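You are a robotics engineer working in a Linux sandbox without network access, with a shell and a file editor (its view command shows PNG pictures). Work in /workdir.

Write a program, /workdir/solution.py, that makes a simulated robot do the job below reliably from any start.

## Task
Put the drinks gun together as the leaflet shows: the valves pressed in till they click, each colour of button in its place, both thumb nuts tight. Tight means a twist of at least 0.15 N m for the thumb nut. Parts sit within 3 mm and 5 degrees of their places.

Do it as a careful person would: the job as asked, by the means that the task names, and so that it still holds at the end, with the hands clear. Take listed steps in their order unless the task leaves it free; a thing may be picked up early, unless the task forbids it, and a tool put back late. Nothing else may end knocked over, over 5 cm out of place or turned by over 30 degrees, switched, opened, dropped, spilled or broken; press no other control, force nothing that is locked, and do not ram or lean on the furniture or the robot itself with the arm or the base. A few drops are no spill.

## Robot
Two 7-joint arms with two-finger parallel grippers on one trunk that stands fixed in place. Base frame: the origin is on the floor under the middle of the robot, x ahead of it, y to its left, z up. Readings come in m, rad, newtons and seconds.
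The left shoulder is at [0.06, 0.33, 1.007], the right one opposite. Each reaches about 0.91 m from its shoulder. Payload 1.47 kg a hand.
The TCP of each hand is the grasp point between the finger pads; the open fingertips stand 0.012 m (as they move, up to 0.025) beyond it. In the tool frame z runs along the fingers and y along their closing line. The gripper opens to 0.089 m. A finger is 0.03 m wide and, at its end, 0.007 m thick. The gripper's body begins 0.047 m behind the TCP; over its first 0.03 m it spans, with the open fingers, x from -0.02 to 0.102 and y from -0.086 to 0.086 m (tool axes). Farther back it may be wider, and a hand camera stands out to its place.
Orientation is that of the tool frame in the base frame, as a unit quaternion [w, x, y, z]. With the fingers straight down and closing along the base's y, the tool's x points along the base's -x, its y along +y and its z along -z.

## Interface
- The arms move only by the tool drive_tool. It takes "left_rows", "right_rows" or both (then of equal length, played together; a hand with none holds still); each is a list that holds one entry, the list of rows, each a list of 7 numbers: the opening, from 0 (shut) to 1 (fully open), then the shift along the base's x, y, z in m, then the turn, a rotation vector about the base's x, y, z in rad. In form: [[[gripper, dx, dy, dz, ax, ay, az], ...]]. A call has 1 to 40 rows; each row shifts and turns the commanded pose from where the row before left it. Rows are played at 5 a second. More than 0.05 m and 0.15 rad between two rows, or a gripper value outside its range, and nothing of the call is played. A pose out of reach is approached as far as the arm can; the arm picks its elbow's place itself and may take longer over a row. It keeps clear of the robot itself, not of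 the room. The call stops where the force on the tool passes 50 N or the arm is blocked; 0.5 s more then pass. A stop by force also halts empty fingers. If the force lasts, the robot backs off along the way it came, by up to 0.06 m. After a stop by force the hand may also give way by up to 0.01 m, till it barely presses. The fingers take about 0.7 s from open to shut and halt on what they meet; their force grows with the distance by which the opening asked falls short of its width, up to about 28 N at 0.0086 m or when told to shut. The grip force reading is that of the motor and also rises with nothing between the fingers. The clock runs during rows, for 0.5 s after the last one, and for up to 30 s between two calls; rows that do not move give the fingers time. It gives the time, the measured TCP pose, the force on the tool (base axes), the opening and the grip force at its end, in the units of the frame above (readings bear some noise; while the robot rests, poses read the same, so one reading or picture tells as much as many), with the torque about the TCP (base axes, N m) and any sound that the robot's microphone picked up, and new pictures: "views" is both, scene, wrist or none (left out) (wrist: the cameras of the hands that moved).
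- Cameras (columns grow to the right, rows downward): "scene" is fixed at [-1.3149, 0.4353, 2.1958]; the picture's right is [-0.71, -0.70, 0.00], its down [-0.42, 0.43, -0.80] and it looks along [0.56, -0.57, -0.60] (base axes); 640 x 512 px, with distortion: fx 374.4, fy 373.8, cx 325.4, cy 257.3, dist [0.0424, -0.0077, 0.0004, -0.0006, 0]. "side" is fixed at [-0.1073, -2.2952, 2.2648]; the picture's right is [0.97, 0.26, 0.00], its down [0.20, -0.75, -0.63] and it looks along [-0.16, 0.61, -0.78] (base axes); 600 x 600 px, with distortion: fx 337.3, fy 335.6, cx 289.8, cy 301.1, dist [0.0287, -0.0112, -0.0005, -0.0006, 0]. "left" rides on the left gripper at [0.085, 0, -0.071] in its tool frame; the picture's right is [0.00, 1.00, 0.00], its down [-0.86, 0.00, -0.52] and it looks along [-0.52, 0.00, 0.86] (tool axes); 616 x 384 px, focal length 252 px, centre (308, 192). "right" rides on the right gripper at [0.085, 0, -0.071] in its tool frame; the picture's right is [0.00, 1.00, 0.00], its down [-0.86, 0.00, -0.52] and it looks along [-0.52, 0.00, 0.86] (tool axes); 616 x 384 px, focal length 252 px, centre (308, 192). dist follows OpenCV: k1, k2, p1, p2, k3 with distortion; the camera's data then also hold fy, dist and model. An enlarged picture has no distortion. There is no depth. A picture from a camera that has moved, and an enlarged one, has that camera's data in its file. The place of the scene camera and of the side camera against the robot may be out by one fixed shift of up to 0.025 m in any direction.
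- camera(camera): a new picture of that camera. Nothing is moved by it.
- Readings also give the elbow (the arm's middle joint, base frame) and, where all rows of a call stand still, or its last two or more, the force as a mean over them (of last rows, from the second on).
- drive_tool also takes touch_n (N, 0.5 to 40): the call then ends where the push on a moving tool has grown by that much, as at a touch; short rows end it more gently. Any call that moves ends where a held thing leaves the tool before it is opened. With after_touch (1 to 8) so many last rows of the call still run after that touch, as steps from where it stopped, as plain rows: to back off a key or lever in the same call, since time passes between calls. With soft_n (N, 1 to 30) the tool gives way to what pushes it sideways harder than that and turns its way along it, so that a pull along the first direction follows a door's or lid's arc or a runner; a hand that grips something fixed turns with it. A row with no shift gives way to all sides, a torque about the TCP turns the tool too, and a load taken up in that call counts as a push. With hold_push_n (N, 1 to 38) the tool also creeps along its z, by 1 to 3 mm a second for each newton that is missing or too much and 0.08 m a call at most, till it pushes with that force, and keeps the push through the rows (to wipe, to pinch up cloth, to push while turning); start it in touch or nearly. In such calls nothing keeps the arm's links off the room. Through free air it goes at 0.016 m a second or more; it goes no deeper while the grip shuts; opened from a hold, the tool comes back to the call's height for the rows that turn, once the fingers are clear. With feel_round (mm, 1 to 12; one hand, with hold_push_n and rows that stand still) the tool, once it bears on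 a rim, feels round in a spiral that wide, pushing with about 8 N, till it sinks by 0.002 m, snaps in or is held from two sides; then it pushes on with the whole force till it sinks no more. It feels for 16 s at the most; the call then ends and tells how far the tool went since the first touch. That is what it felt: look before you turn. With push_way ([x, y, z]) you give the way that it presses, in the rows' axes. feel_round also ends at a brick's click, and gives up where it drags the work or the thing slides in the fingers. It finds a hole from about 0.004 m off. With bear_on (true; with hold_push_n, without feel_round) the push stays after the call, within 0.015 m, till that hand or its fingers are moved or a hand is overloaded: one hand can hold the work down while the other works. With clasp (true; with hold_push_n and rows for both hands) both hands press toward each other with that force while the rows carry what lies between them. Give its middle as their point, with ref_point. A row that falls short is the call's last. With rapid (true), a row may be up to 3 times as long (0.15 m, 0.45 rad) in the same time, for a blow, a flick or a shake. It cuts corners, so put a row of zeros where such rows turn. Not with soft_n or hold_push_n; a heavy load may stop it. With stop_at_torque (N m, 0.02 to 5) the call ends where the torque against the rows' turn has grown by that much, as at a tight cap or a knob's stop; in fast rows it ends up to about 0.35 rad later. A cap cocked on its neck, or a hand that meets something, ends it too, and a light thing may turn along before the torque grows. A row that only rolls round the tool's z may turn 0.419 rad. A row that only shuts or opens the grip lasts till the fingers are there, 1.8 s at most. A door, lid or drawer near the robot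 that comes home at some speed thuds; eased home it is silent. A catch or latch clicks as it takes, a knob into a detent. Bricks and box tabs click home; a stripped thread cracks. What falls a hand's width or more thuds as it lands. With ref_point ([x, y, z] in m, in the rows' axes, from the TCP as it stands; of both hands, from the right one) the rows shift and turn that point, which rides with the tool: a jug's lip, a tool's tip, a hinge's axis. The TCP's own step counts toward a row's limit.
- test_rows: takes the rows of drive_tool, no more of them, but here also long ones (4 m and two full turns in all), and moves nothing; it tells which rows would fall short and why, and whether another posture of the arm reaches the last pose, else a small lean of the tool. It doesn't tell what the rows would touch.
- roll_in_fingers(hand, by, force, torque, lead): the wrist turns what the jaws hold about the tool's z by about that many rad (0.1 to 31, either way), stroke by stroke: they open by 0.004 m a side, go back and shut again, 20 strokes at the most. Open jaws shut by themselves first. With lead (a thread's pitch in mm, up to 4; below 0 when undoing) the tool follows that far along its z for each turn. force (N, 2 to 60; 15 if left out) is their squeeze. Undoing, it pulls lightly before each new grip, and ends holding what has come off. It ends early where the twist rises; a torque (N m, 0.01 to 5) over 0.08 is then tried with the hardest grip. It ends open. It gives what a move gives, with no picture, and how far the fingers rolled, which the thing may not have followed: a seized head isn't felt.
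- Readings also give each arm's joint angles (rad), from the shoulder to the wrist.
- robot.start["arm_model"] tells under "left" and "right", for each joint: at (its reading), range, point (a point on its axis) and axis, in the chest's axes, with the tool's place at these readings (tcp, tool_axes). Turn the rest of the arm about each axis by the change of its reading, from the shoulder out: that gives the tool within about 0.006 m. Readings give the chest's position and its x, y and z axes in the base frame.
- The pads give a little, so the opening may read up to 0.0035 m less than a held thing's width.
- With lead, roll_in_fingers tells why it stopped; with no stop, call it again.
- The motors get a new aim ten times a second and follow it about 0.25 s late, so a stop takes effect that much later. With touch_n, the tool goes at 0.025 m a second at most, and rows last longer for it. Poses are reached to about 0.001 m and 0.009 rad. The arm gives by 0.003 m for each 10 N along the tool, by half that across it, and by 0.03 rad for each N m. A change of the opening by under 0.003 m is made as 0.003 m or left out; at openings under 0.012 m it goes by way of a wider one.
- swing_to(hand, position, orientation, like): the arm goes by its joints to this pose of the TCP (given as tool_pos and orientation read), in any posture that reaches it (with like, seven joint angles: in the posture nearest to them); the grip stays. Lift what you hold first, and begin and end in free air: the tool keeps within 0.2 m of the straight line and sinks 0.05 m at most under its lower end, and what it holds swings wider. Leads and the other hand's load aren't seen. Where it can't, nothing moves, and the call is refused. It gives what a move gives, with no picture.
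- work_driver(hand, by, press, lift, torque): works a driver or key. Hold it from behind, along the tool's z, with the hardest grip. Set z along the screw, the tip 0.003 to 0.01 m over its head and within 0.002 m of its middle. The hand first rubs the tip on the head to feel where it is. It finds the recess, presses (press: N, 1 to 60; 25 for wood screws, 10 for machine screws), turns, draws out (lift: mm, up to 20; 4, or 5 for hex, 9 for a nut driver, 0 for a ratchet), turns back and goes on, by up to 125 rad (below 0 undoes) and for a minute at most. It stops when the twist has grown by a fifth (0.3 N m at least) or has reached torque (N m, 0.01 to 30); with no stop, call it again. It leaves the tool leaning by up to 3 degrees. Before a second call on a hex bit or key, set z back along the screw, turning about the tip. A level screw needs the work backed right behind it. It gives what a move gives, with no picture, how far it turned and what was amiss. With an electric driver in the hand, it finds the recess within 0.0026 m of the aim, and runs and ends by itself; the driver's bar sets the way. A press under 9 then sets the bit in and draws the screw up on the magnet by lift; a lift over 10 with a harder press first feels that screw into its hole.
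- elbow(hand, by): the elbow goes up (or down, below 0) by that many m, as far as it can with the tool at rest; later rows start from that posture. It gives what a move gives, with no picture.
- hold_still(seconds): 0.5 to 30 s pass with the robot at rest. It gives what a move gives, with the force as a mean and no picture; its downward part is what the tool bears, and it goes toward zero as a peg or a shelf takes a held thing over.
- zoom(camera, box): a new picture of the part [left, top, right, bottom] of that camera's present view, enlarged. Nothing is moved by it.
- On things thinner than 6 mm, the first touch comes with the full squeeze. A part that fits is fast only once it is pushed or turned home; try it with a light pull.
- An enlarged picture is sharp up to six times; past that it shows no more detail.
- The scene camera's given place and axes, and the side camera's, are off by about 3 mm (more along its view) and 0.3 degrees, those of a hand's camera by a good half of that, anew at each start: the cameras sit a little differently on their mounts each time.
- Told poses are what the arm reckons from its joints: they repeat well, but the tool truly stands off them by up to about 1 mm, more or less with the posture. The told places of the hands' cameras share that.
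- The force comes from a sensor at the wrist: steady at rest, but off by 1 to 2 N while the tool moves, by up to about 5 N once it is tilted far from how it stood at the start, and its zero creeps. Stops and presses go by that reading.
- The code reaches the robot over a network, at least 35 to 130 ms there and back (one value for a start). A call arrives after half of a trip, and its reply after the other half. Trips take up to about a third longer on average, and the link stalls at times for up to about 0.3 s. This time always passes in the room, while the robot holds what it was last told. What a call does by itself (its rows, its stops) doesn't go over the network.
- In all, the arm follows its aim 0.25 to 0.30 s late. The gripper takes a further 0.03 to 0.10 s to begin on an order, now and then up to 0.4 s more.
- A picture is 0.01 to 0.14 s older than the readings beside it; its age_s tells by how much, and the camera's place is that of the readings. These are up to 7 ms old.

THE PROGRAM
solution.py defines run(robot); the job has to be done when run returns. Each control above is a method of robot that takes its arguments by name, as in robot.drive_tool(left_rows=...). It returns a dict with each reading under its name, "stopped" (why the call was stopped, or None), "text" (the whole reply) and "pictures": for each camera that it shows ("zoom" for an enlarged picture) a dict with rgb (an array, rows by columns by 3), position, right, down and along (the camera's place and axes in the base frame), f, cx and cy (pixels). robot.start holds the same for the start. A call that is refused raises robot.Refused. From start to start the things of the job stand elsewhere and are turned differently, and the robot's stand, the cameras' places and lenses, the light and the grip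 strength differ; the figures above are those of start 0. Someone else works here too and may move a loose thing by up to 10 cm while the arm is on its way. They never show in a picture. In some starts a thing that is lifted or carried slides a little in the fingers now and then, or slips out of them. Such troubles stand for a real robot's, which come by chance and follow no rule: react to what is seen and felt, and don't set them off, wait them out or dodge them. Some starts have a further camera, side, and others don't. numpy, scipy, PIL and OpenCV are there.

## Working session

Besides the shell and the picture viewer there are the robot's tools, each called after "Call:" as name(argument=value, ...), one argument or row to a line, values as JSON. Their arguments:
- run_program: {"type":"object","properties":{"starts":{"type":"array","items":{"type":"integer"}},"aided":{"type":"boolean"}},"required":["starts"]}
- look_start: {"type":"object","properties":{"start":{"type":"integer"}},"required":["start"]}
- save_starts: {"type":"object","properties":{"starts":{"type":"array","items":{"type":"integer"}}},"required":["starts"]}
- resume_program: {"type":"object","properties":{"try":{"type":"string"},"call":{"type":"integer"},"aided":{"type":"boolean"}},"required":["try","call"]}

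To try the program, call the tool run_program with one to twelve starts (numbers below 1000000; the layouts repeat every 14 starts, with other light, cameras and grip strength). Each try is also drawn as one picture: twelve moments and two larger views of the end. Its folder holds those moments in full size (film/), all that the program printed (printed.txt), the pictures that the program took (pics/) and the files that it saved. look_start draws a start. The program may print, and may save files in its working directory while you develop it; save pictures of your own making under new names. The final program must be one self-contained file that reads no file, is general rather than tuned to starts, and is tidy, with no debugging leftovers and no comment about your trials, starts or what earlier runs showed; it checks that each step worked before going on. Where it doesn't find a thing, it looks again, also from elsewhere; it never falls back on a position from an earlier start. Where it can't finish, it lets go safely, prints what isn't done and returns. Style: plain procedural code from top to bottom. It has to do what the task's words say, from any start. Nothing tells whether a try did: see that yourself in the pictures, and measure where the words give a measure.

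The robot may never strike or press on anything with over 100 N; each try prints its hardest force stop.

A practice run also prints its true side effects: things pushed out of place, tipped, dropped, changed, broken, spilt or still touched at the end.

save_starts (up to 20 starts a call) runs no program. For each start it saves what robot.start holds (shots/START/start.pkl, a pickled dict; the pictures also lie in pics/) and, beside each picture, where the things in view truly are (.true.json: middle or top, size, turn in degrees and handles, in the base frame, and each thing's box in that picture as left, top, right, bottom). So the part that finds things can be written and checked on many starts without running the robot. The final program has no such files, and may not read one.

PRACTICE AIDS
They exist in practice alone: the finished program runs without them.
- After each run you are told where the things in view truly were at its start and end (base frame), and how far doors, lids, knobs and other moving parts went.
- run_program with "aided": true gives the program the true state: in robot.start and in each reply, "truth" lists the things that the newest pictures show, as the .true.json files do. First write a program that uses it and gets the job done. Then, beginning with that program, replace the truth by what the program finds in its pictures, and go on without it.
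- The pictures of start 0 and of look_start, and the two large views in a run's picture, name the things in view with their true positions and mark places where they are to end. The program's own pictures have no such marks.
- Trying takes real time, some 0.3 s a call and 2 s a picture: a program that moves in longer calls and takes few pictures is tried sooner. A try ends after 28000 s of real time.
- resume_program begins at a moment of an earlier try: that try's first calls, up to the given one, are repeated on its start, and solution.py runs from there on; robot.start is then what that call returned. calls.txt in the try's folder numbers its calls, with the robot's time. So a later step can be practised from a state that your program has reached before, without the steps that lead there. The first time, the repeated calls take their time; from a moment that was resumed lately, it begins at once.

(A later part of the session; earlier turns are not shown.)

```bash
cd /workdir && for s in 14 15 16 17 27 19; do echo "== $s"; grep -E "PLAN|TROUBLE" runs/021_start$s/log.txt | cut -c1-150; done
```

```text
== 14
[25] PLAN valve right cost 0.035 (0.65, 0, 0) yaws 0.524 0.524
[59] PLAN valve right cost 0.166 (0.65, 0, 0) yaws 0.262 0.26
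[90] PLAN valve right cost 0.044 (0.65, 0, 0) yaws 0.524 0.518
[121] PLAN valve right cost 0.096 (0.65, 0, 0) yaws 0.785 0.788
[151] PLAN valve right cost 0.053 (0.65, 0, 0) yaws 0.785 0.523
[183] PLAN valve right cost 0.134 (0.65, 0, 0) yaws 0.524 0.262
[215] PLAN retainer left cost 5.448 (0.65, 0, 0) yaws 0.06 -0.003
[238] PLAN red button left cost 1.764 (0.75, 0, 0) yaws 0.141 0.525
[257] PLAN yellow button left cost 0.297 (0.65, 0, 0) yaws -0.623 -1.047
[276] PLAN green button left cost 0.738 (0.65, 0, 0) yaws -0.101 -0.262
[279] TROUBLE green button it is no longer where it was seen
[297] PLAN green button right cost 11.971 (0.75, 0, 0) yaws 0.938 0.785
[318] PLAN orange button right cost 7.482 (0.75, 0, 0) yaws 1.043 0.788
[336] PLAN white button right cost 5.09 (0.75, 0, 0) yaws 0.441 0.778
[356] PLAN blue button right cost 4.726 (0.75, 0, 0) yaws 1.296 0.793
[377] PLAN face plate right cost 5.186 (0.55, 0, 0.08) yaws -0.423 0.008
[435] TROUBLE face plate it would not go into its place
[456] PLAN face plate right cost 5.108 (0.55, 0, 0.08) yaws -0.417 0.024
[512] TROUBLE face plate it would not go into its place
[533] PLAN face plate right cost 4.46 (0.45, 0, 0) yaws -0.365 0.024
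[562] PLAN nut right cost 0.341 (0.65, 0, 0) yaws 0.262 0.812
[618] PLAN nut right cost 1.158 (0.75, 0, 0) yaws 0.0 0.783
== 15
[25] PLAN valve left cost 0.03 (0.65, 0, 0) yaws -0.262 -0.26
[58] PLAN valve left cost 0.159 (0.65, 0, 0) yaws -0.524 -0.782
[87] PLAN valve left cost 0.013 (0.65, 0, 0) yaws -0.524 -0.521
[120] PLAN valve left cost 0.189 (0.65, 0, 0) yaws -0.524 -0.783
[153] PLAN valve left cost 0.025 (0.65, 0, 0) yaws -0.262 -0.263
[185] PLAN valve left cost 0.144 (0.65, 0, 0) yaws -0.524 -0.781
[216] PLAN retainer left cost 3.975 (0.65, 0, 0) yaws 0.171 0.003
[240] PLAN red button left cost 0.011 (0.65, 0, 0) yaws -0.675 -0.521
[259] PLAN yellow button left cost 0.404 (0.65, 0, 0) yaws -1.178 -1.042
[279] PLAN green button left cost 2.175 (0.75, 0, 0) yaws 0.265 0.525
[298] PLAN orange button left cost 4.197 (0.75, 0, 0) yaws -1.051 -0.775
[318] PLAN white button left cost 1.073 (0.65, 0, 0) yaws 0.263 -0.263
[345] PLAN blue button left cost 4.166 (0.75, 0, 0) yaws -0.934 -0.777
[364] PLAN face plate left cost 7.594 (0.65, 0, 0.16) yaws -0.125 0.003
[422] TROUBLE face plate it would not go into its place
[443] PLAN face plate left cost 9.62 (0.65, 0.01, 0.16) yaws -0.126 0.004
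[497] TROUBLE face plate it would not go into its place
[518] PLAN face plate left cost 10.739 (0.65, 0.01, 0.16) yaws -0.121 0.004
[571] TROUBLE face plate it would not go into its place
[592] PLAN face plate left cost 12.327 (0.65, 0, 0.24) yaws -0.185 0.004
[646] TROUBLE face plate it would not go into its place
[667] PLAN face plate left cost 11.707 (0.65, 0, 0.24) yaws -0.185 0.004
[721] TROUBLE face plate it would not go into its place
== 16
[25] PLAN valve left cost 0.029 (0.65, 0, 0) yaws -0.262 -0.261
[57] PLAN valve left cost 0.173 (0.65, 0, 0) yaws -0.524 -0.786
[88] PLAN valve left cost 0.017 (0.65, 0, 0) yaws -0.262 -0.266
[121] PLAN valve left cost 0.195 (0.65, 0, 0) yaws -0.524 -0.787
[154] PLAN valve left cost 0.028 (0.65, 0, 0) yaws -0.262 -0.263
[187] PLAN valve left cost 0.168 (0.65, 0, 0) yaws -0.524 -0.782
[217] PLAN retainer left cost 3.936 (0.75, 0, -0.08) yaws 0.102 -0.002
[239] PLAN red button left cost 0.012 (0.65, 0, 0) yaws -0.694 -0.526
[246] TROUBLE red button the part slipped out of the fingers
[262] PLAN red button left cost 0.012 (0.65, 0, 0) yaws -0.648 -0.526
[280] PLAN yellow button left cost 0.286 (0.65, 0, 0) yaws -0.761 -1.054
[298] PLAN green button left cost 8.982 (0.65, 0, 0) yaws 0.574 -0.273
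[316] PLAN orange button left cost 4.229 (0.75, 0, 0) yaws -0.365 -0.787
[335] PLAN white button left cost 0.815 (0.65, 0, 0) yaws 0.028 -0.277
[353] TROUBLE blue button no hand has the room and the reach to take it and put it in
[368] TROUBLE blue button no hand has the room and the reach to take it and put it in
[383] TROUBLE blue button no hand has the room and the reach to take it and put it in
[398] TROUBLE blue button no hand has the room and the reach to take it and put it in
[413] TROUBLE blue button no hand has the room and the reach to take it and put it in
== 17
[25] PLAN valve right cost 0.025 (0.65, 0, 0) yaws 0.524 0.514
[57] PLAN valve right cost 0.127 (0.65, 0, 0) yaws 0.524 0.256
[89] PLAN valve right cost 0.016 (0.65, 0, 0) yaws 0.524 0.514
[118] PLAN valve right cost 0.091 (0.65, 0, 0) yaws 0.785 0.784
[150] PLAN valve right cost 0.026 (0.65, 0, 0) yaws 0.524 0.521
[179] PLAN valve right cost 0.541 (0.65, 0, 0) yaws 0.785 0.258
[212] PLAN retainer left cost 6.125 (0.65, 0, 0) yaws 0.139 -0.005
[237] PLAN red button left cost 2.938 (0.75, 0, 0) yaws 0.896 0.528
[256] PLAN yellow button left cost 0.414 (0.65, 0, 0) yaws -1.254 -1.049
[265] TROUBLE yellow button the part slipped out of the fingers
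[292] TROUBLE yellow button it is nowhere to be seen
[319] TROUBLE yellow button it is nowhere to be seen
[346] TROUBLE yellow button it is nowhere to be seen
[373] TROUBLE yellow button it is nowhere to be seen
== 27
[25] PLAN valve left cost 1.121 (0.65, 0, 0) yaws -0.262 0.524
[59] PLAN valve left cost 1.185 (0.65, 0, 0) yaws -0.524 0.002
[91] PLAN valve left cost 0.844 (0.65, 0, 0) yaws -0.524 0.265
[122] PLAN valve left cost 1.048 (0.65, 0, 0) yaws -0.262 0.001
[153] PLAN valve left cost 0.643 (0.65, 0, 0) yaws -0.262 0.523
[183] PLAN valve left cost 0.721 (0.65, 0, 0) yaws -0.262 -0.002
[214] PLAN retainer left cost 5.52 (0.65, 0, -0.16) yaws 0.984 0.783
[238] PLAN red button left cost 0.685 (0.65, 0, 0) yaws -0.697 0.004
[244] TROUBLE red button the fingers did not shut on it
[259] TROUBLE red button no hand has the room and the reach to take it and put it in
[274] TROUBLE red button no hand has the room and the reach to take it and put it in
[289] TROUBLE red button no hand has the room and the reach to take it and put it in
[304] TROUBLE red button no hand has the room and the reach to take it and put it in
== 19
[25] PLAN valve right cost 0.036 (0.65, 0, 0) yaws 0.524 0.523
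[57] PLAN valve right cost 0.112 (0.65, 0, 0) yaws 0.524 0.258
[89] PLAN valve right cost 0.046 (0.65, 0, 0) yaws 0.524 0.519
[120] PLAN valve right cost 0.091 (0.65, 0, 0) yaws 0.785 0.782
[153] PLAN valve right cost 0.053 (0.65, 0, 0) yaws 0.785 0.523
[184] PLAN valve right cost 0.139 (0.65, 0, 0) yaws 0.524 0.262
[212] PLAN retainer right cost 3.171 (0.75, 0, 0) yaws -0.227 -0.005
[231] PLAN red button right cost 0.315 (0.65, 0, 0) yaws 0.886 0.52
[250] PLAN yellow button right cost 2.729 (0.75, 0, 0) yaws 1.323 1.04
[269] PLAN green button right cost 0.987 (0.75, 0, 0) yaws 0.363 0.52
[287] PLAN orange button right cost 4.167 (0.75, 0, 0) yaws 0.225 0.785
[306] PLAN white button right cost 0.962 (0.65, 0, 0) yaws 0.015 -0.25
[326] PLAN blue button right cost 14.489 (0.75, 0, 0) yaws 1.772 0.798
[330] TROUBLE blue button the right hand did not get where it was sent (out of reach)
[345] TROUBLE blue button no hand has the room and the reach to take it and put it in
[360] TROUBLE blue button no hand has the room and the reach to take it and put it in
[375] TROUBLE blue button no hand has the room and the reach to take it and put it in
[390] TROUBLE blue button no hand has the room and the reach to take it and put it in
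```

View /workdir/runs/021_start14/film.png

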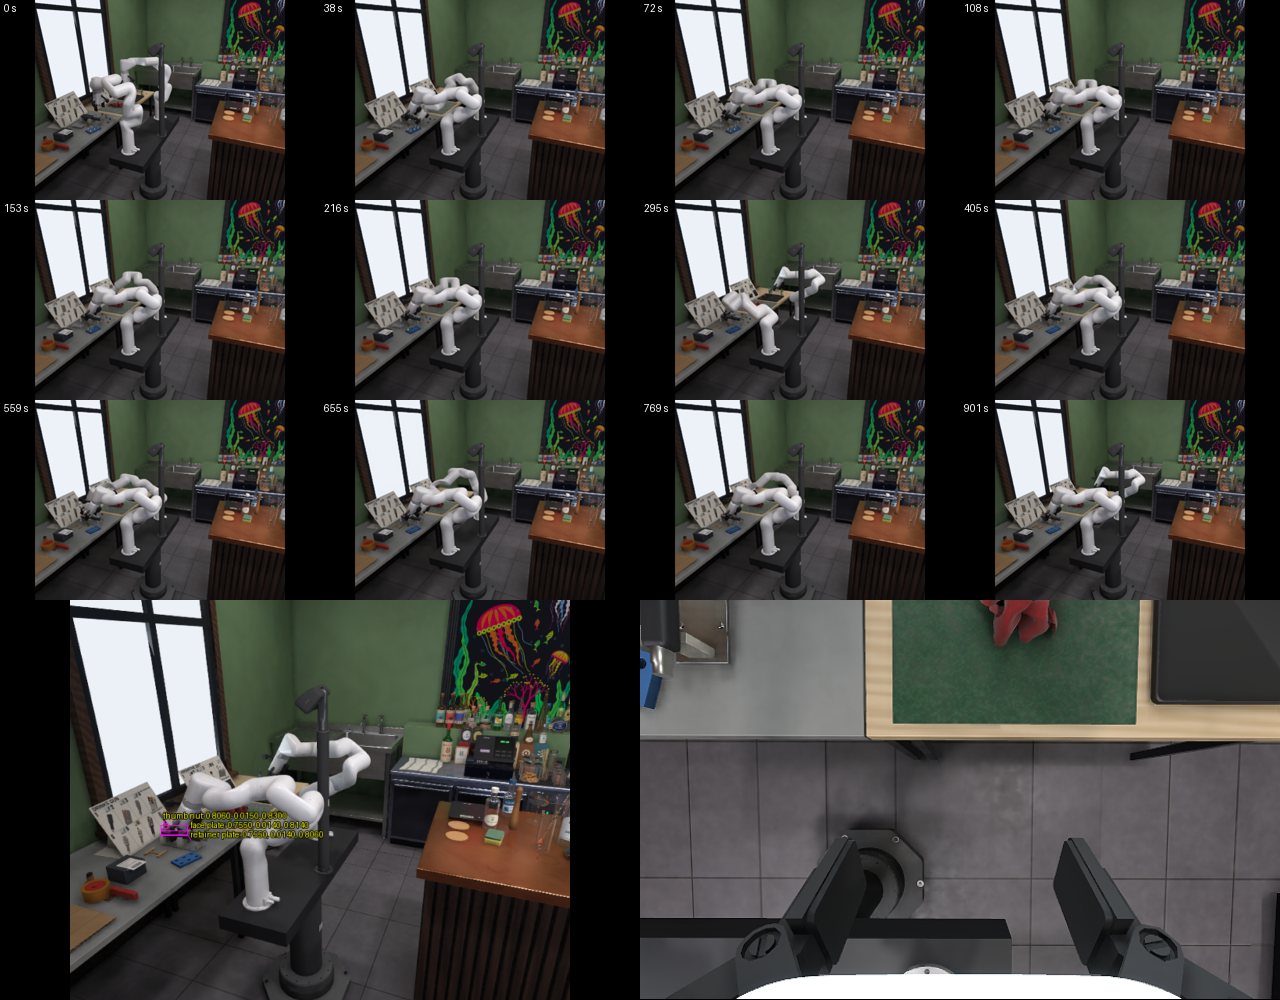

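```bash
cd /workdir && ./L runs/021_start14 | awk -F'[][]' '$2>=377 && $2<=436' | cut -c1-210
```

```text
[377] test ['every row is in reach', "{'every row is in reach': ''}"]
[377] PLAN face plate right cost 5.186 (0.55, 0, 0.08) yaws -0.423 0.008
[378] test ['every row is in reach', "{'every row is in reach': ''}"]
[379] drive r 9 t 461.5 [694.4 12.9 889.3] F [0.76, -0.55, -0.39] M [0.07, 0.06, 0.03] w 88.8 0.0 
[380] gun [ 0.18 -0.06 0. ] 0.017 0.688 [754.76 13.58 803.63]
[381] test ['every row is in reach', "{'every row is in reach': ''}"]
[382] drive r 7 t 463.9 [742. -97.3 841.7] F [0.82, -0.31, -0.53] M [0.03, 0.05, 0.0] w 62.1 0.1 
[383] measure face plate [0.53 0.59 0. ] [743.98 -95.4 742.13] 0.82
[384] drive r 2 t 465.4 [742.7 -96.7 786. ] F [1.1, -0.5, -0.2] M [0.06, 0.12, 0.01] w 62.1 0.0 
[385] drive r 7 {'touch_n': 5} t 467.4 [742.5 -96.8 766.3] F [0.8, -0.3, -0.4] M [0.03, 0.06, 0.0] w 62.1 0.1 
[386] drive r 1 t 469.0 [742.5 -96.7 766.8] F [0.57, -0.35, -0.25] M [0.01, 0.01, 0.02] w 54.0 27.2 
[387] drive r 7 t 471.1 [743.1 -97. 806.6] F [0.5, 0.0, -1.6] M [0.0, 0.03, -0.02] w 54.0 27.0 
[388] test ['every row is in reach', "{'every row is in reach': ''}"]
[389] drive r 8 t 473.5 [755.6 11.3 869. ] F [0.81, 0.03, -1.53] M [0.06, 0.03, 0.03] w 54.0 27.4 
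[390] held [ 0.81 0.54 -0.88] [-5.86 20.82 -1.23] 0.7
[391] drive r 2 t 475.1 [756.9 11.7 859.3] F [0.8, -0.4, -1.6] M [0.06, 0.07, 0.04] w 54.0 27.1 
[392] drive r 2 t 476.1 [755.6 12.2 859.6] F [0.7, -0.3, -1.6] M [0.06, 0.04, 0.03] w 54.0 27.4 
[393] drive r 19 {'touch_n': 3.0} t 478.4 [756. 12.4 851.3] F [0.0, -0.3, -1.4] M [0.09, 0.07, 0.02] w 54.0 27.4 stopped in row 8 (right hand): touch
[393] left True [ 0.76 -0.13 17.12]
[394] drive r 4 t 479.9 [755.5 12.4 850.6] F [1.77, 0.94, 0.45] M [0.12, 0.13, -0.05] w 54.0 27.6 
[394] left 3 [ 0.26 -0.13 16.42]
[395] drive r 4 t 481.3 [755.1 13. 849.4] F [3.04, 1.6, 2.3] M [0.13, 0.16, -0.11] w 54.0 27.6 
[395] left 5 [-0.14 0.47 15.22]
[396] drive r 4 t 482.8 [755.9 13.3 850.9] F [-1.12, -2.07, -2.09] M [0.03, 0.13, -0.06] w 54.0 26.9 
[397] drive r 4 t 484.3 [757.5 12.8 864.7] F [0.6, -0.3, -1.5] M [0.05, 0.03, 0.03] w 54.0 27.3 
[398] held [-0.34 -0.29 0.17] [-11.94 -18.19 0.21] 0.712
[399] drive r 2 t 485.9 [757. 12. 860.2] F [0.6, -0.3, -1.7] M [0.05, 0.03, 0.02] w 54.0 27.7 
[400] drive r 2 t 487.0 [755.5 12.6 859.9] F [0.7, -0.4, -1.4] M [0.06, 0.05, 0.03] w 54.0 28.0 
[401] drive r 19 {'touch_n': 3.0} t 489.6 [754.9 13.4 849.3] F [1.1, 0.7, -1.2] M [0.07, 0.06, -0.03] w 54.0 27.8 stopped in row 10 (right hand): touch
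[401] left True [ 0.47 0.87 15.27]
[402] drive r 4 t 491.0 [754.4 13.5 848.3] F [1.93, 2.03, -0.8] M [0.09, 0.04, -0.09] w 54.0 27.6 
[402] left 3 [-0.03 0.97 14.27]
[403] drive r 4 t 492.5 [754.1 13.7 843.9] F [3.12, 0.88, -0.06] M [0.09, -0.01, -0.19] w 54.0 27.7 
[403] left 5 [-0.33 1.17 9.87]
[404] drive r 5 t 494.2 [756.7 12.8 862.9] F [0.7, -0.2, -1.6] M [0.04, 0.05, 0.02] w 54.0 27.7 
[405] held [-0.06 -0.12 0.5 ] [ 7.53 29.26 -1.03] 0.712
[406] drive r 2 t 495.8 [759. 11.2 859.2] F [0.7, -0.3, -1.4] M [0.06, 0.05, 0.02] w 54.0 27.6 
[407] drive r 2 t 496.9 [757.8 11.7 859.9] F [0.7, -0.2, -1.5] M [0.05, 0.04, 0.01] w 54.0 27.6 
[408] drive r 19 {'touch_n': 3.0} t 498.9 [756.9 12.9 853.4] F [-0.4, -0.3, -0.7] M [0.06, 0.08, 0.03] w 54.0 28.3 stopped in row 7 (right hand): touch
[408] left True [ 0.29 0.66 19.88]
[409] drive r 4 t 500.3 [756.1 12.2 850.6] F [0.21, 0.05, -0.59] M [0.04, 0.09, 0.01] w 54.0 27.3 
[409] left 3 [-0.51 -0.04 17.08]
[410] drive r 4 t 501.8 [755.6 13.2 848.9] F [2.08, 1.76, 2.11] M [0.1, 0.22, -0.09] w 54.0 27.5 
[410] left 5 [-1.01 0.96 15.38]
[411] drive r 4 t 503.3 [756.2 13.3 850. ] F [0.68, -0.28, -1.47] M [0.01, 0.06, 0.01] w 54.0 27.7 
[412] drive r 4 t 504.7 [758.3 12.6 863.1] F [0.6, -0.3, -1.6] M [0.05, 0.04, 0.02] w 54.0 28.2 
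[413] held [-0. -0.04 -0.34] [ 17.82 -25.83 -1.3 ] 0.707
[414] drive r 2 t 506.3 [755. 11.2 859.4] F [0.7, -0.3, -1.4] M [0.05, 0.06, 0.03] w 54.0 28.0 
[415] drive r 2 t 507.4 [753.8 11.4 858.9] F [0.8, -0.3, -1.6] M [0.04, 0.06, 0.03] w 54.0 27.7 
[416] drive r 19 {'touch_n': 3.0} t 509.8 [754.1 12.5 851. ] F [1.1, 0.8, -0.6] M [0.08, 0.11, -0.04] w 54.0 27.2 stopped in row 9 (right hand): touch
[416] left True [ 1.13 0.79 17.17]
[417] drive r 4 t 511.3 [753.8 12.2 851.3] F [2.74, 1.32, 0.78] M [0.09, 0.08, -0.03] w 54.0 27.6 
[417] left 3 [ 0.83 0.49 17.47]
[418] drive r 4 t 512.7 [754.2 12.9 849.7] F [2.59, 1.32, 2.37] M [0.1, 0.14, -0.23] w 54.0 27.7 
[418] left 5 [ 1.23 1.19 15.87]
[419] drive r 4 t 514.2 [754.5 13. 851.6] F [0.44, -1.73, -1.8] M [0.02, 0.1, -0.07] w 54.0 27.8 
[420] drive r 4 t 515.7 [756.3 13. 864.3] F [0.6, -0.4, -1.5] M [0.06, 0.03, 0.03] w 54.0 27.6 
[421] held [0.04 0.21 0.2 ] [-24.75 -4.24 3.93] 0.728
[422] drive r 2 t 517.3 [756.4 13.7 858.9] F [0.7, -0.3, -1.5] M [0.07, 0.05, 0.04] w 54.0 27.6 
[423] drive r 2 t 518.3 [755.4 13.5 858.8] F [0.7, -0.2, -1.6] M [0.04, 0.05, 0.02] w 54.0 27.3 
[424] drive r 19 {'touch_n': 3.0} t 520.6 [755.4 13.5 850.8] F [0.0, 0.1, -0.9] M [0.04, 0.09, -0.01] w 54.0 27.5 stopped in row 8 (right hand): touch
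[424] left True [ 1.04 -0.36 17.13]
[425] drive r 4 t 522.0 [754.2 13.7 848.8] F [1.11, -0.08, -1.27] M [0.1, 0.04, -0.01] w 54.0 27.8 
[425] left 3 [-0.16 -0.16 15.13]
[426] drive r 4 t 523.6 [753.9 13.7 844.6] F [2.56, 1.58, -0.69] M [0.1, 0.04, -0.07] w 54.0 27.4 
[426] left 5 [-0.46 -0.16 10.93]
[427] drive r 5 t 525.3 [756.5 13.2 862.8] F [0.5, -0.3, -1.6] M [0.06, 0.01, 0.03] w 54.0 27.2 
[428] held [-0.23 -0.29 -0.13] [2.6 6.61 0.82] 0.725
[429] drive r 2 t 526.9 [756.8 10.6 859.8] F [0.8, -0.2, -1.4] M [0.04, 0.05, 0.02] w 54.0 27.8 
[430] drive r 2 t 527.9 [755.6 10.9 859.3] F [0.8, -0.4, -1.4] M [0.06, 0.07, 0.03] w 54.0 27.4 
[431] drive r 19 {'touch_n': 3.0} t 530.3 [755.1 11.7 851.2] F [0.9, 0.6, -0.7] M [0.06, 0.1, 0.05] w 54.0 27.8 stopped in row 9 (right hand): touch
[431] left True [ 0.77 0.8 17.41]
[432] drive r 4 t 531.8 [754.7 11.3 851.3] F [2.43, 0.95, 1.86] M [0.09, 0.17, 0.06] w 54.0 27.9 
[432] left 3 [ 0.37 0.4 17.51]
[433] drive r 4 t 533.3 [755. 11.4 850.1] F [1.65, -0.27, 2.12] M [0.07, 0.19, 0.05] w 54.0 27.8 
[433] left 5 [ 0.67 0.5 16.31]
[434] drive r 4 t 534.7 [756.4 11.9 852.8] F [0.2, -0.02, -1.6] M [0.02, 0.08, 0.01] w 54.0 27.2 
[435] drive r 4 t 536.2 [758.8 11.5 864.7] F [0.6, -0.3, -1.8] M [0.06, 0.01, 0.03] w 54.0 27.8 
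[435] TROUBLE face plate it would not go into its place
[436] drive r 5 t 537.8 [761.1 10.7 909.6] F [0.8, -0.2, -1.8] M [0.04, 0.06, 0.02] w 54.0 27.1 
```

```bash
cd /workdir && ./L runs/021_start14 | awk -F'[][]' '$2>=533 && $2<=618' | cut -c1-230
```

```text
[533] test ['every row is in reach', "{'every row is in reach': ''}"]
[533] PLAN face plate right cost 4.46 (0.45, 0, 0) yaws -0.365 0.024
[534] test ['every row is in reach', "{'every row is in reach': ''}"]
[535] drive r 10 t 662.5 [749.2 -98.4 841.7] F [1.54, -0.02, -0.8] M [-0.04, 0.14, -0.05] w 62.1 0.1 
[536] measure face plate [0.22 0.53 0. ] [746.96 -97.24 742.13] 0.836
[537] drive r 2 t 664.0 [749.3 -97.1 782.8] F [1.2, 0.2, -0.7] M [-0.04, 0.12, -0.04] w 62.1 0.0 
[538] drive r 6 {'touch_n': 5} t 665.9 [749.5 -97.6 766.6] F [1.5, 0.3, -0.4] M [-0.04, 0.16, -0.05] w 62.1 0.0 
[539] drive r 1 t 667.5 [749.3 -97.7 766.4] F [1.38, 0.31, -0.39] M [-0.05, 0.18, -0.05] w 54.0 27.8 
[540] drive r 7 t 669.5 [749.2 -97.5 806.3] F [1.3, 0.3, -1.7] M [-0.05, 0.13, -0.05] w 54.0 28.0 
[541] test ['every row is in reach', "{'every row is in reach': ''}"]
[542] drive r 8 t 671.9 [759.5 13.9 867.4] F [1.52, 0.28, -1.58] M [-0.01, 0.13, 0.0] w 54.0 27.4 
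[543] held [ 0.2 -0.44 -0.21] [ 3.29 28.78 -0.05] 0.657
[544] drive r 2 t 673.5 [760.4 13.4 858.6] F [1.5, 0.2, -1.5] M [-0.01, 0.16, -0.01] w 54.0 27.1 
[545] drive r 2 t 674.6 [759. 13.6 857.5] F [1.3, -0.1, -1.5] M [0.03, 0.13, 0.01] w 54.0 27.5 
[546] drive r 19 {'touch_n': 3.0} t 676.6 [759.3 13.2 850.8] F [1.3, 0.4, -1.9] M [-0.03, 0.11, -0.01] w 54.0 27.9 stopped in row 7 (right hand): touch
[546] left True [ 1.28 -0.35 17.77]
[547] drive r 4 t 678.1 [758.5 13.5 849.9] F [2.63, 1.61, 0.68] M [0.05, 0.23, -0.09] w 54.0 27.4 
[547] left 3 [ 0.48 -0.05 16.87]
[548] drive r 4 t 679.5 [758.5 14.5 848.7] F [2.3, 0.89, 2.46] M [0.03, 0.26, -0.16] w 54.0 27.1 
[548] left 5 [ 0.48 0.95 15.67]
[549] drive r 4 t 681.0 [758.7 14.7 850.5] F [0.92, -1.07, -1.88] M [-0.1, 0.22, -0.17] w 54.0 27.4 
[550] drive r 4 t 682.5 [761.6 14.9 864.3] F [1.1, 0.2, -1.5] M [-0.01, 0.1, -0.01] w 54.0 27.4 
[551] held [-0.08 0.13 -0.68] [ -2.04 -10.91 -0.15] 0.666
[552] drive r 2 t 684.1 [759.8 13.1 860.3] F [1.4, 0.2, -1.5] M [0.0, 0.15, 0.0] w 54.0 27.1 
[553] drive r 2 t 685.2 [759.5 14. 859.8] F [1.2, 0.2, -1.5] M [0.0, 0.12, 0.01] w 54.0 27.9 
[554] drive r 19 {'touch_n': 3.0} t 688.6 [758.1 14.7 843.2] F [1.2, 1.4, -1.5] M [0.0, 0.14, -0.07] w 54.0 27.8 stopped in row 14 (right hand): touch
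[554] left True [0.44 0.97 9.46]
[555] drive r 4 t 690.1 [758.3 14.8 841.8] F [0.93, 1.65, -0.22] M [0.0, 0.18, -0.22] w 54.0 27.5 
[555] left 3 [0.64 1.07 8.06]
[556] drive r 4 t 691.5 [757.2 14.7 837. ] F [3.66, 1.3, -0.14] M [0.03, 0.09, -0.28] w 54.0 27.7 
[556] left 5 [-0.46 0.97 3.26]
[557] drive r 1 t 692.6 [756.9 15.4 836.7] F [1.77, 0.4, -0.41] M [0.0, 0.13, -0.01] w 60.3 0.1 
[558] drive r 4 t 694.0 [757.1 15.3 867.3] F [1.2, 0.1, -0.6] M [0.0, 0.12, 0.0] w 60.3 0.0 
[559] test ['every row is in reach', "{'every row is in reach': ''}"]
[560] drive r 4 t 695.6 [696.1 11.7 890. ] F [0.84, 0.05, -0.62] M [-0.02, 0.11, -0.01] w 88.8 0.1 
[561] gun [-0.29 0.88 0. ] 0.003 0.735 [754.47 14.47 803.63]
[561] seated face plate [ 0.24 -0.38 0.75] -0.027 0.682
[561] CHECKPOINT b14
[562] test ['every row is in reach', "{'every row is in reach': ''}"]
[562] PLAN nut right cost 0.341 (0.65, 0, 0) yaws 0.262 0.812
[563] test ['every row is in reach', "{'every row is in reach': ''}"]
[564] drive r 8 t 699.1 [ 714.7 -185.5 811.8] F [0.79, 0.07, -0.74] M [0.05, 0.11, 0.02] w 36.0 0.0 
[565] measure nut [0.67 0.97 0. ] [ 716.78 -182.99 730.13] 0.686
[566] drive r 1 t 700.3 [ 715.5 -184.2 786.3] F [1.2, -0.3, -0.9] M [0.08, 0.06, 0.05] w 36.0 0.1 
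[567] drive r 5 {'touch_n': 5} t 702.0 [ 715.5 -184.6 772.1] F [1.2, -0.1, -0.7] M [0.06, 0.07, 0.05] w 36.0 0.0 
[568] drive r 1 t 703.1 [ 715.6 -184.5 772.2] F [1.15, -0.04, -0.56] M [0.05, 0.06, 0.05] w 22.5 28.2 
[569] drive r 7 t 705.2 [ 715.5 -184.9 811.8] F [1.1, 0.0, -1.1] M [0.04, 0.06, 0.02] w 22.5 27.6 
[570] test ['every row is in reach', "{'every row is in reach': ''}"]
[571] drive r 10 t 708.0 [705.7 10.4 886.5] F [1.11, 0.13, -1.18] M [0.12, 0.05, 0.09] w 22.5 27.7 
[572] pitched -0.048 -0.001 0.637
[572] held [-0.02 1.06 -0. ] [0. 0. 0.] 0.637
[573] drive r 3 t 709.4 [705.4 11.8 876.6] F [1.0, -0.3, -0.9] M [0.08, 0.07, 0.09] w 22.5 27.5 
[574] drive r 2 t 710.5 [702.9 11.7 876.3] F [1.1, -0.3, -0.9] M [0.09, 0.07, 0.11] w 22.5 27.9 
[575] drive r 8 {'touch_n': 3.0} t 713.1 [703.1 12.7 867.5] F [0.5, 2.1, -0.2] M [0.11, 0.05, 0.12] w 22.5 27.8 stopped in row 8 (right hand): touch
[575] left True [0.58 0.76 6.3 ]
[576] drive r 9 t 715.5 [703.3 14.3 867. ] F [-4.3, 1.4, 2.3] M [0.03, 0.09, 0.04] w 22.5 28.4 
[577] drive r 4 t 717.0 [703.4 14.3 867.1] F [-3.18, 1.19, -2.35] M [0.13, 0.1, 0.04] w 22.5 27.4 
[577] pull -1.5 [ 0.77 0.37 -0.4 ]
[578] drive r 1 t 717.9 [703.4 14.3 867. ] F [-4.6, 0.4, -0.2] M [0.13, 0.15, 0.03] w 22.5 27.8 
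[579] drive r 1 t 719.8 [703.3 14.2 867. ] F [1.01, 0.16, -0.73] M [0.02, 0.05, 0.0] w 29.1 0.1 
[580] drive r 4 t 721.4 [702.5 11.5 860.1] F [1.3, -0.3, -0.7] M [0.07, 0.08, 0.08] w 29.1 0.1 
[581] drive r 40 t 730.1 [710.1 11.9 859.8] F [-2.4, 2.9, -0.4] M [0.13, 0.12, 0.07] w 30.0 1.9 
[582] drive r 40 t 738.7 [695.4 5.2 860.3] F [-0.8, 3.5, -0.7] M [0.13, 0.06, 0.08] w 30.0 2.3 
[583] drive r 40 t 747.4 [699.4 17. 859.7] F [1.0, 0.2, -0.9] M [0.04, 0.03, 0.01] w 29.1 0.2 
[584] drive r 40 t 756.1 [710. 12.2 859.7] F [-2.7, 3.0, -0.4] M [0.1, 0.11, 0.05] w 30.0 2.5 
[585] drive r 5 t 757.7 [702.3 11.1 859.1] F [1.0, 0.0, -0.3] M [0.03, 0.08, 0.06] w 29.1 0.1 
[586] drive r 5 t 759.4 [703.6 9.9 859.6] F [0.7, -0.2, -0.8] M [0.11, 0.05, 0.09] w 29.1 0.1 
[587] drive r 1 t 760.5 [702. 11.6 859.7] F [-0.95, 0.95, -0.48] M [0.14, 0.08, 0.1] w 22.8 28.1 
[588] drive r 10 {'stop_at_torque': 0.22} t 763.1 [701. 14.2 859.6] F [-2.61, 2.43, -0.76] M [0.08, 0.1, 0.04] w 22.8 27.7 
[588] stroke None -0.06 -0.812
[589] drive r 1 t 765.0 [701.1 13.9 859.8] F [0.68, 0.64, -0.97] M [0.01, 0.06, 0.0] w 28.8 0.2 
[590] drive r 4 t 766.7 [702.9 10.8 881.9] F [1.1, -0.5, -0.5] M [0.09, 0.06, 0.09] w 28.8 0.2 
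[591] drive r 3 t 767.9 [703. 12.2 883.3] F [0.97, -0.18, -0.6] M [0.07, 0.06, 0.06] w 11.7 0.1 
[592] drive r 2 t 769.0 [702.8 12.1 878. ] F [1.0, -0.1, -0.8] M [0.07, 0.04, 0.06] w 11.7 0.0 
[593] drive r 2 t 770.0 [701.9 11.9 878.3] F [1.1, -0.1, -0.7] M [0.07, 0.06, 0.06] w 11.7 0.0 
[594] drive r 8 {'touch_n': 3.0} t 772.0 [702. 11.3 871.7] F [1.2, -0.2, 0.0] M [0.08, 0.06, 0.07] w 11.7 0.2 stopped in row 7 (right hand): touch
[594] top True [ 1.39 -0.53 1.65]
[595] drive r 1 t 772.9 [701.8 11.8 881.4] F [1.3, 0.0, -0.9] M [0.06, 0.07, 0.05] w 11.7 0.1 
[596] drive r 1 t 774.0 [701.9 11.6 881.4] F [1.04, -0.07, -0.64] M [0.05, 0.08, 0.04] w 28.8 0.0 
[597] drive r 3 t 775.2 [702.2 11.4 860. ] F [1.0, 0.0, -0.7] M [0.06, 0.05, 0.05] w 28.8 0.0 
[598] drive r 40 t 783.9 [710.1 12.1 859.7] F [-2.6, 3.1, -0.7] M [0.11, 0.11, 0.06] w 29.7 2.6 
[599] drive r 17 t 788.0 [702.4 11.5 859.3] F [1.1, -0.2, -0.8] M [0.07, 0.04, 0.06] w 28.8 0.1 
[600] drive r 5 t 789.6 [703.4 10. 860. ] F [0.8, 0.2, -0.7] M [0.04, 0.05, 0.06] w 28.8 0.0 
[601] drive r 1 t 790.7 [702.3 11.8 859.7] F [-0.64, 0.65, -0.56] M [0.12, 0.05, 0.09] w 22.5 27.9 
[602] drive r 10 {'stop_at_torque': 0.22} t 792.5 [701.4 13. 859.8] F [-0.1, 2.4, -0.6] M [0.05, 0.07, -0.09] w 22.5 28.2 stopped in row 5 (right hand): the torque grew by the amount asked; the commanded pose is now the measured o
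[602] stroke stopped in row 5 (right hand): the torque grew by the amount asked; the commanded pose is now the measured one -0.18 -0.412
[603] drive r 1 t 793.6 [701.5 12.8 859.8] F [0.84, 0.39, -0.74] M [0.07, 0.03, 0.05] w 29.1 0.2 
[604] drive r 5 t 795.2 [700.4 9.6 860.3] F [1.0, 0.0, -0.9] M [0.08, 0.05, 0.08] w 29.1 0.1 
[605] drive r 1 t 796.3 [700.2 9.8 860.4] F [0.85, -0.12, -0.71] M [0.07, 0.02, 0.06] w 22.8 28.0 
[606] drive r 10 {'stop_at_torque': 0.28} t 798.9 [698.7 12.2 860.6] F [0.4, 1.0, -0.7] M [-0.1, 0.06, -0.1] w 22.5 28.0 stopped in row 6 (right hand): the torque grew by the amount asked; the commanded pose is now the measured on
[606] stroke stopped in row 6 (right hand): the torque grew by the amount asked; the commanded pose is now the measured one -0.16 -0.471
[607] drive r 1 t 799.9 [698.3 12.8 860.4] F [0.7, 0.34, -0.76] M [0.06, 0.01, 0.04] w 29.1 0.0 
[608] drive r 1 t 800.9 [699.5 11.6 881.7] F [1.2, -0.1, -0.6] M [0.05, 0.07, 0.06] w 29.1 0.1 
[609] drive r 3 t 802.2 [700.6 12.5 884.2] F [0.8, -0.05, -0.75] M [0.07, -0.01, 0.04] w 12.3 0.1 
[610] drive r 2 t 803.3 [700.5 12.6 877.7] F [0.9, 0.1, -0.7] M [0.04, 0.03, 0.03] w 12.3 0.1 
[611] drive r 2 t 804.4 [700.5 12.7 877.9] F [1.0, 0.1, -0.8] M [0.04, 0.03, 0.03] w 12.3 0.1 
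[612] drive r 8 {'touch_n': 3.0} t 806.5 [700.4 11.9 870.4] F [1.0, 0.3, -0.2] M [0.03, 0.04, 0.02] w 12.3 0.1 stopped in row 8 (right hand): touch
[612] top True [-0.21 0.07 0.35]
[613] drive r 1 t 807.4 [698.9 11.7 880.9] F [1.2, -0.2, -0.7] M [0.06, 0.05, 0.06] w 12.3 0.1 
[614] drive r 1 t 808.5 [699. 11.9 882.4] F [1.02, 0.07, -0.72] M [0.04, 0.03, 0.03] w 29.1 0.0 
[615] test ['every row is in reach', "{'every row is in reach': ''}"]
[616] drive r 6 t 810.4 [711.2 -29.5 888.8] F [0.79, 0.08, -0.73] M [0.06, 0.05, 0.06] w 88.8 0.0 
[617] gun [ 1.16 -0.33 0. ] -0.03 0.73 [755.63 14.13 803.63]
[617] seated nut [-0.06 -0.19 0. ] 0.0 0.702
[617] CHECKPOINT b15
[618] test ['every row is in reach', "{'every row is in reach': ''}"]
[618] PLAN nut right cost 1.158 (0.75, 0, 0) yaws 0.0 0.783
```

```bash
cd /workdir && ./L runs/021_start15 | awk -F'[][]' '$2>=364 && $2<=445' | cut -c1-190 | grep -v test
```

```text
[364] PLAN face plate left cost 7.594 (0.65, 0, 0.16) yaws -0.125 0.003
[366] drive l 9 t 448.7 [693. 17.9 889. ] F [0.54, 0.09, -0.07] M [-0.03, 0.08, -0.04] w 88.8 0.0 
[367] gun [-0.02 -0.05 0. ] 0.002 0.661 [754.53 15.84 803.43]
[369] drive l 6 t 451.0 [729. -84.7 840.8] F [0.54, -0.37, -0.12] M [0.01, 0.06, -0.02] w 62.2 0.1 
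[370] measure face plate [0.04 0.14 0. ] [734.95 -83.17 741.93] 0.682
[371] drive l 2 t 452.4 [729.3 -85.8 788.2] F [0.3, -0.4, 0.3] M [0.04, 0.07, 0.01] w 62.2 0.0 
[372] drive l 8 {'touch_n': 5} t 454.7 [729.4 -85.1 766.4] F [0.6, 0.0, 0.3] M [0.0, 0.11, -0.02] w 62.2 0.1 
[373] drive l 1 t 456.3 [729.3 -85. 766.5] F [0.55, -0.09, 0.33] M [0.02, 0.07, 0.0] w 54.0 28.1 
[374] drive l 7 t 458.4 [729.4 -84.8 806.6] F [0.3, -0.2, -1.3] M [0.03, 0.04, -0.01] w 54.0 28.0 
[376] drive l 8 t 460.8 [749.3 16.7 867.9] F [0.59, 0.2, -1.27] M [-0.01, 0.04, -0.03] w 54.0 27.8 
[377] held [-0.44 0.9 -0.8 ] [ 1.04 -24.68 3.02] 0.673
[378] drive l 2 t 462.4 [750.5 15.4 858.4] F [0.7, -0.2, -1.2] M [0.02, 0.09, 0.0] w 54.0 27.4 
[379] drive l 2 t 463.4 [749.5 14.8 859.4] F [0.8, 0.1, -1.1] M [-0.01, 0.11, -0.03] w 54.0 27.5 
[380] drive l 19 {'touch_n': 3.0} t 465.8 [749.6 14. 851.9] F [1.0, -1.1, -0.6] M [0.0, 0.05, -0.06] w 54.0 27.9 stopped in row 9 (left hand): touch
[380] left True [-0.37 0.91 17.98]
[381] drive l 4 t 467.2 [749.3 13.1 849.2] F [2.45, -0.76, -1.15] M [0.02, 0.13, 0.0] w 54.0 27.4 
[381] left 3 [-0.67 0.01 15.28]
[382] drive l 4 t 468.7 [749.3 13.3 845.3] F [3.63, -1.19, -0.25] M [-0.03, -0.03, -0.09] w 54.0 27.4 
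[382] left 5 [-0.67 0.21 11.38]
[383] drive l 4 t 470.2 [749.4 16.2 862.1] F [0.7, -0.2, -1.0] M [0.02, 0.11, 0.0] w 54.0 27.3 
[384] held [ 0.04 -0.07 0.63] [-8.94 13.54 0.94] 0.68
[385] drive l 2 t 471.8 [749.3 15. 858.3] F [0.9, -0.3, -1.1] M [0.03, 0.13, 0.02] w 54.0 27.8 
[386] drive l 2 t 472.9 [749.3 14.3 857.9] F [0.6, 0.0, -1.1] M [0.0, 0.1, -0.01] w 54.0 27.5 
[387] drive l 19 {'touch_n': 3.0} t 475.8 [749.6 13.5 844.2] F [0.4, -1.5, -1.6] M [-0.01, 0.12, -0.07] w 54.0 28.2 stopped in row 12 (left hand): touch
[387] left True [ 0.02 0.56 10.99]
[388] drive l 4 t 477.3 [748.9 13. 840.8] F [0.93, -0.19, -1.09] M [-0.02, 0.08, -0.04] w 54.0 28.0 
[388] left 3 [-0.68 0.06 7.59]
[389] drive l 4 t 478.8 [748.9 12.9 839.9] F [1.53, -0.17, 3.0] M [-0.09, 0.02, -0.06] w 54.0 27.6 
[389] left 5 [-0.68 -0.04 6.69]
[390] drive l 4 t 480.2 [749.1 12.7 840.3] F [1.31, -0.59, -0.5] M [0.0, 0.07, -0.02] w 54.0 27.3 
[391] drive l 5 t 481.9 [749. 15.1 862.3] F [0.5, 0.1, -1.4] M [-0.01, 0.04, -0.03] w 54.0 27.4 
[392] held [-0.07 -0.01 0.21] [ 0.33 -2.87 2.85] 0.684
[393] drive l 2 t 483.4 [751.1 15.1 858.5] F [0.7, -0.3, -1.4] M [0.04, 0.07, 0.01] w 54.0 27.5 
[394] drive l 2 t 484.5 [751.1 14. 858.2] F [0.8, 0.0, -1.1] M [0.0, 0.11, -0.01] w 54.0 28.1 
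[395] drive l 19 {'touch_n': 3.0} t 486.6 [750.8 13.2 851.6] F [-0.7, -0.7, -0.2] M [-0.03, 0.1, -0.06] w 54.0 27.6 stopped in row 8 (left hand): touch
[395] left True [-0.42 0.23 18.59]
[396] drive l 4 t 488.1 [750.3 12.9 850.1] F [0.43, -0.11, -0.9] M [0.0, 0.08, -0.02] w 54.0 27.6 
[396] left 3 [-0.92 -0.07 17.09]
[397] drive l 4 t 489.6 [749. 12.8 844.9] F [0.8, -0.01, -1.17] M [-0.02, 0.08, -0.05] w 54.0 27.9 
[397] left 5 [-2.22 -0.17 11.89]
[398] drive l 4 t 491.0 [748.5 15.4 861.7] F [0.7, -0.1, -1.4] M [0.01, 0.05, -0.01] w 54.0 27.4 
[399] held [-0.08 0.08 -0.4 ] [-12.94 -3.47 -11.39] 0.694
[400] drive l 2 t 492.6 [748.5 15.3 859. ] F [0.7, 0.1, -1.1] M [-0.01, 0.09, -0.03] w 54.0 27.4 
[401] drive l 2 t 493.7 [748.7 13.1 858.8] F [0.6, 0.0, -1.0] M [0.0, 0.1, -0.02] w 54.0 28.0 
[402] drive l 19 {'touch_n': 3.0} t 496.0 [748.5 12.7 850.9] F [1.4, -0.9, -0.2] M [0.01, 0.01, -0.04] w 54.0 27.6 stopped in row 9 (left hand): touch
[402] left True [ 0.08 0.19 17.52]
[403] drive l 4 t 497.5 [748.7 12.4 850.6] F [2.25, -1.14, 1.94] M [0.02, -0.07, -0.08] w 54.0 27.6 
[403] left 3 [ 0.28 -0.11 17.22]
[404] drive l 4 t 498.9 [748.7 12.4 850.6] F [3.34, -0.88, 2.93] M [0.03, -0.07, -0.11] w 54.0 27.8 
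[404] left 5 [ 0.28 -0.11 17.22]
[405] drive l 4 t 500.4 [750.2 11.3 851.7] F [0.86, 0.17, -1.15] M [-0.01, 0.11, -0.02] w 54.0 27.4 
[406] drive l 3 t 501.7 [750.3 13.4 862.9] F [0.7, 0.1, -1.0] M [-0.01, 0.11, -0.03] w 54.0 27.7 
[407] held [0.4 0.05 0.4 ] [ -1.69 -25.97 0.85] 0.682
[408] drive l 2 t 503.3 [750.2 16. 858.4] F [0.7, 0.0, -1.0] M [0.0, 0.1, -0.02] w 54.0 28.2 
[409] drive l 2 t 504.4 [750. 15.3 857.8] F [0.6, 0.1, -1.2] M [-0.01, 0.08, -0.03] w 54.0 27.7 
[410] drive l 19 {'touch_n': 3.0} t 506.4 [750.5 14.4 853.4] F [0.7, -0.1, 0.9] M [0.01, 0.0, -0.02] w 54.0 27.7 stopped in row 7 (left hand): touch
[410] left True [ 0.35 0.67 20.3 ]
[411] drive l 4 t 507.9 [749.9 14.4 853.3] F [1.31, 0.0, 1.75] M [0.01, -0.1, -0.01] w 54.0 27.7 
[411] left 3 [-0.25 0.67 20.2 ]
[412] drive l 4 t 509.3 [749.8 14.5 852.5] F [0.11, 0.44, 2.94] M [0.01, -0.13, 0.0] w 54.0 28.0 
[412] left 5 [-0.35 0.77 19.4 ]
[413] drive l 4 t 510.8 [750.7 14.5 854.2] F [0.24, -0.06, -0.8] M [0.0, 0.06, -0.02] w 54.0 27.7 
[414] drive l 3 t 512.0 [751.2 17.1 862.8] F [0.8, -0.2, -1.2] M [0.03, 0.1, 0.0] w 54.0 27.5 
[415] held [-0.36 -0.2 -0.07] [-0. -4.5 -0.01] 0.685
[416] drive l 2 t 513.7 [750.9 13.7 858.1] F [0.8, 0.2, -1.1] M [-0.02, 0.12, -0.03] w 54.0 27.3 
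[417] drive l 2 t 514.7 [750.1 12.4 857.8] F [0.3, -0.3, -1.4] M [0.04, 0.06, 0.0] w 54.0 28.1 
[418] drive l 19 {'touch_n': 3.0} t 518.4 [750.8 12.5 840.7] F [0.6, 0.0, 0.5] M [-0.06, 0.1, -0.03] w 54.0 28.1 stopped in row 15 (left hand): touch
[418] left True [0.17 1.16 7.51]
[419] drive l 4 t 519.9 [750.9 12.5 840.6] F [0.46, 0.27, 1.68] M [-0.08, 0.1, -0.02] w 54.0 28.5 
[419] left 3 [0.27 1.16 7.41]
[420] drive l 4 t 521.4 [750.3 12.8 840.4] F [1.26, -0.61, 3.34] M [-0.12, 0.09, 0.0] w 54.0 27.3 
[420] left 5 [-0.33 1.46 7.21]
[421] drive l 4 t 522.8 [751.1 12.6 841.8] F [0.0, -0.66, -1.08] M [0.01, 0.17, -0.02] w 54.0 27.7 
[422] drive l 5 t 524.5 [750.9 15. 862.7] F [0.6, 0.1, -1.3] M [-0.01, 0.08, -0.04] w 54.0 27.6 
[422] TROUBLE face plate it would not go into its place
[423] drive l 5 t 526.2 [750.9 17.9 907.7] F [0.3, -0.3, -1.4] M [0.04, 0.02, 0.0] w 54.0 28.4 
[425] drive l 9 t 528.8 [730.8 -83.5 806.4] F [0.75, -0.22, -1.26] M [0.01, 0.1, 0.0] w 54.0 27.6 
[426] drive l 2 t 529.9 [730.8 -84. 772.5] F [0.5, -0.2, -0.6] M [0.0, 0.11, -0.01] w 54.0 27.3 
[427] drive l 9 {'touch_n': 2.5} t 531.9 [731.6 -84.2 767.2] F [0.9, -0.6, 0.6] M [-0.02, 0.04, -0.01] w 54.0 27.4 stopped in row 7 (left hand): touch
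[428] drive l 1 t 533.0 [731.7 -84.2 767.3] F [0.6, -0.18, 0.15] M [0.01, 0.08, -0.02] w 63.3 0.0 
[429] drive l 5 t 534.7 [731.6 -84.2 812.4] F [0.8, -0.1, -0.2] M [0.01, 0.09, -0.01] w 63.3 0.1 
[431] drive l 6 t 536.7 [ 653.8 -106.6 925.5] F [0.11, 0.13, -0.05] M [0.03, 0.08, -0.02] w 88.8 0.1 
[434] drive l 7 t 540.1 [ 474.5 -107.7 925.5] F [-0.01, 0.05, -0.19] M [0.03, 0.06, -0.02] w 88.8 0.1 
[437] drive l 9 t 543.3 [472.1 142.2 925.4] F [0.62, 0.17, 0.11] M [0.03, 0.11, -0.02] w 88.8 0.1 
[440] drive l 7 t 546.1 [652.6 143.1 925.1] F [1.1, -0.4, -0.11] M [0.0, 0.06, -0.03] w 88.8 0.0 
[441] loose face p[736. -81. 742.]0.76 blue b[538. 147. 730.]0.75 blue b[579. 141. 730.]0.60 blue b[584. 184. 730.]0.54 nut[ 781. -159. 730.]0.74 nut[791. 104. 730.]0.73
[442] TRUTH red bu[0.78, 0.028, 0.819]t0y-89.0 yellow[0.78, 0.003, 0.819]t0y-92.0 green [0.755, 0.028, 0.819]t0y-92.0 orange[0.755, 0.003, 0.819]t0y-106.0 white [0.73, 0.028, 0.819]t1y-90.0 
[443] PLAN face plate left cost 9.62 (0.65, 0.01, 0.16) yaws -0.126 0.004
[445] drive l 10 t 550.6 [741. -82.9 840.9] F [0.84, -0.64, -0.19] M [0.03, 0.09, 0.0] w 62.2 0.1 
```

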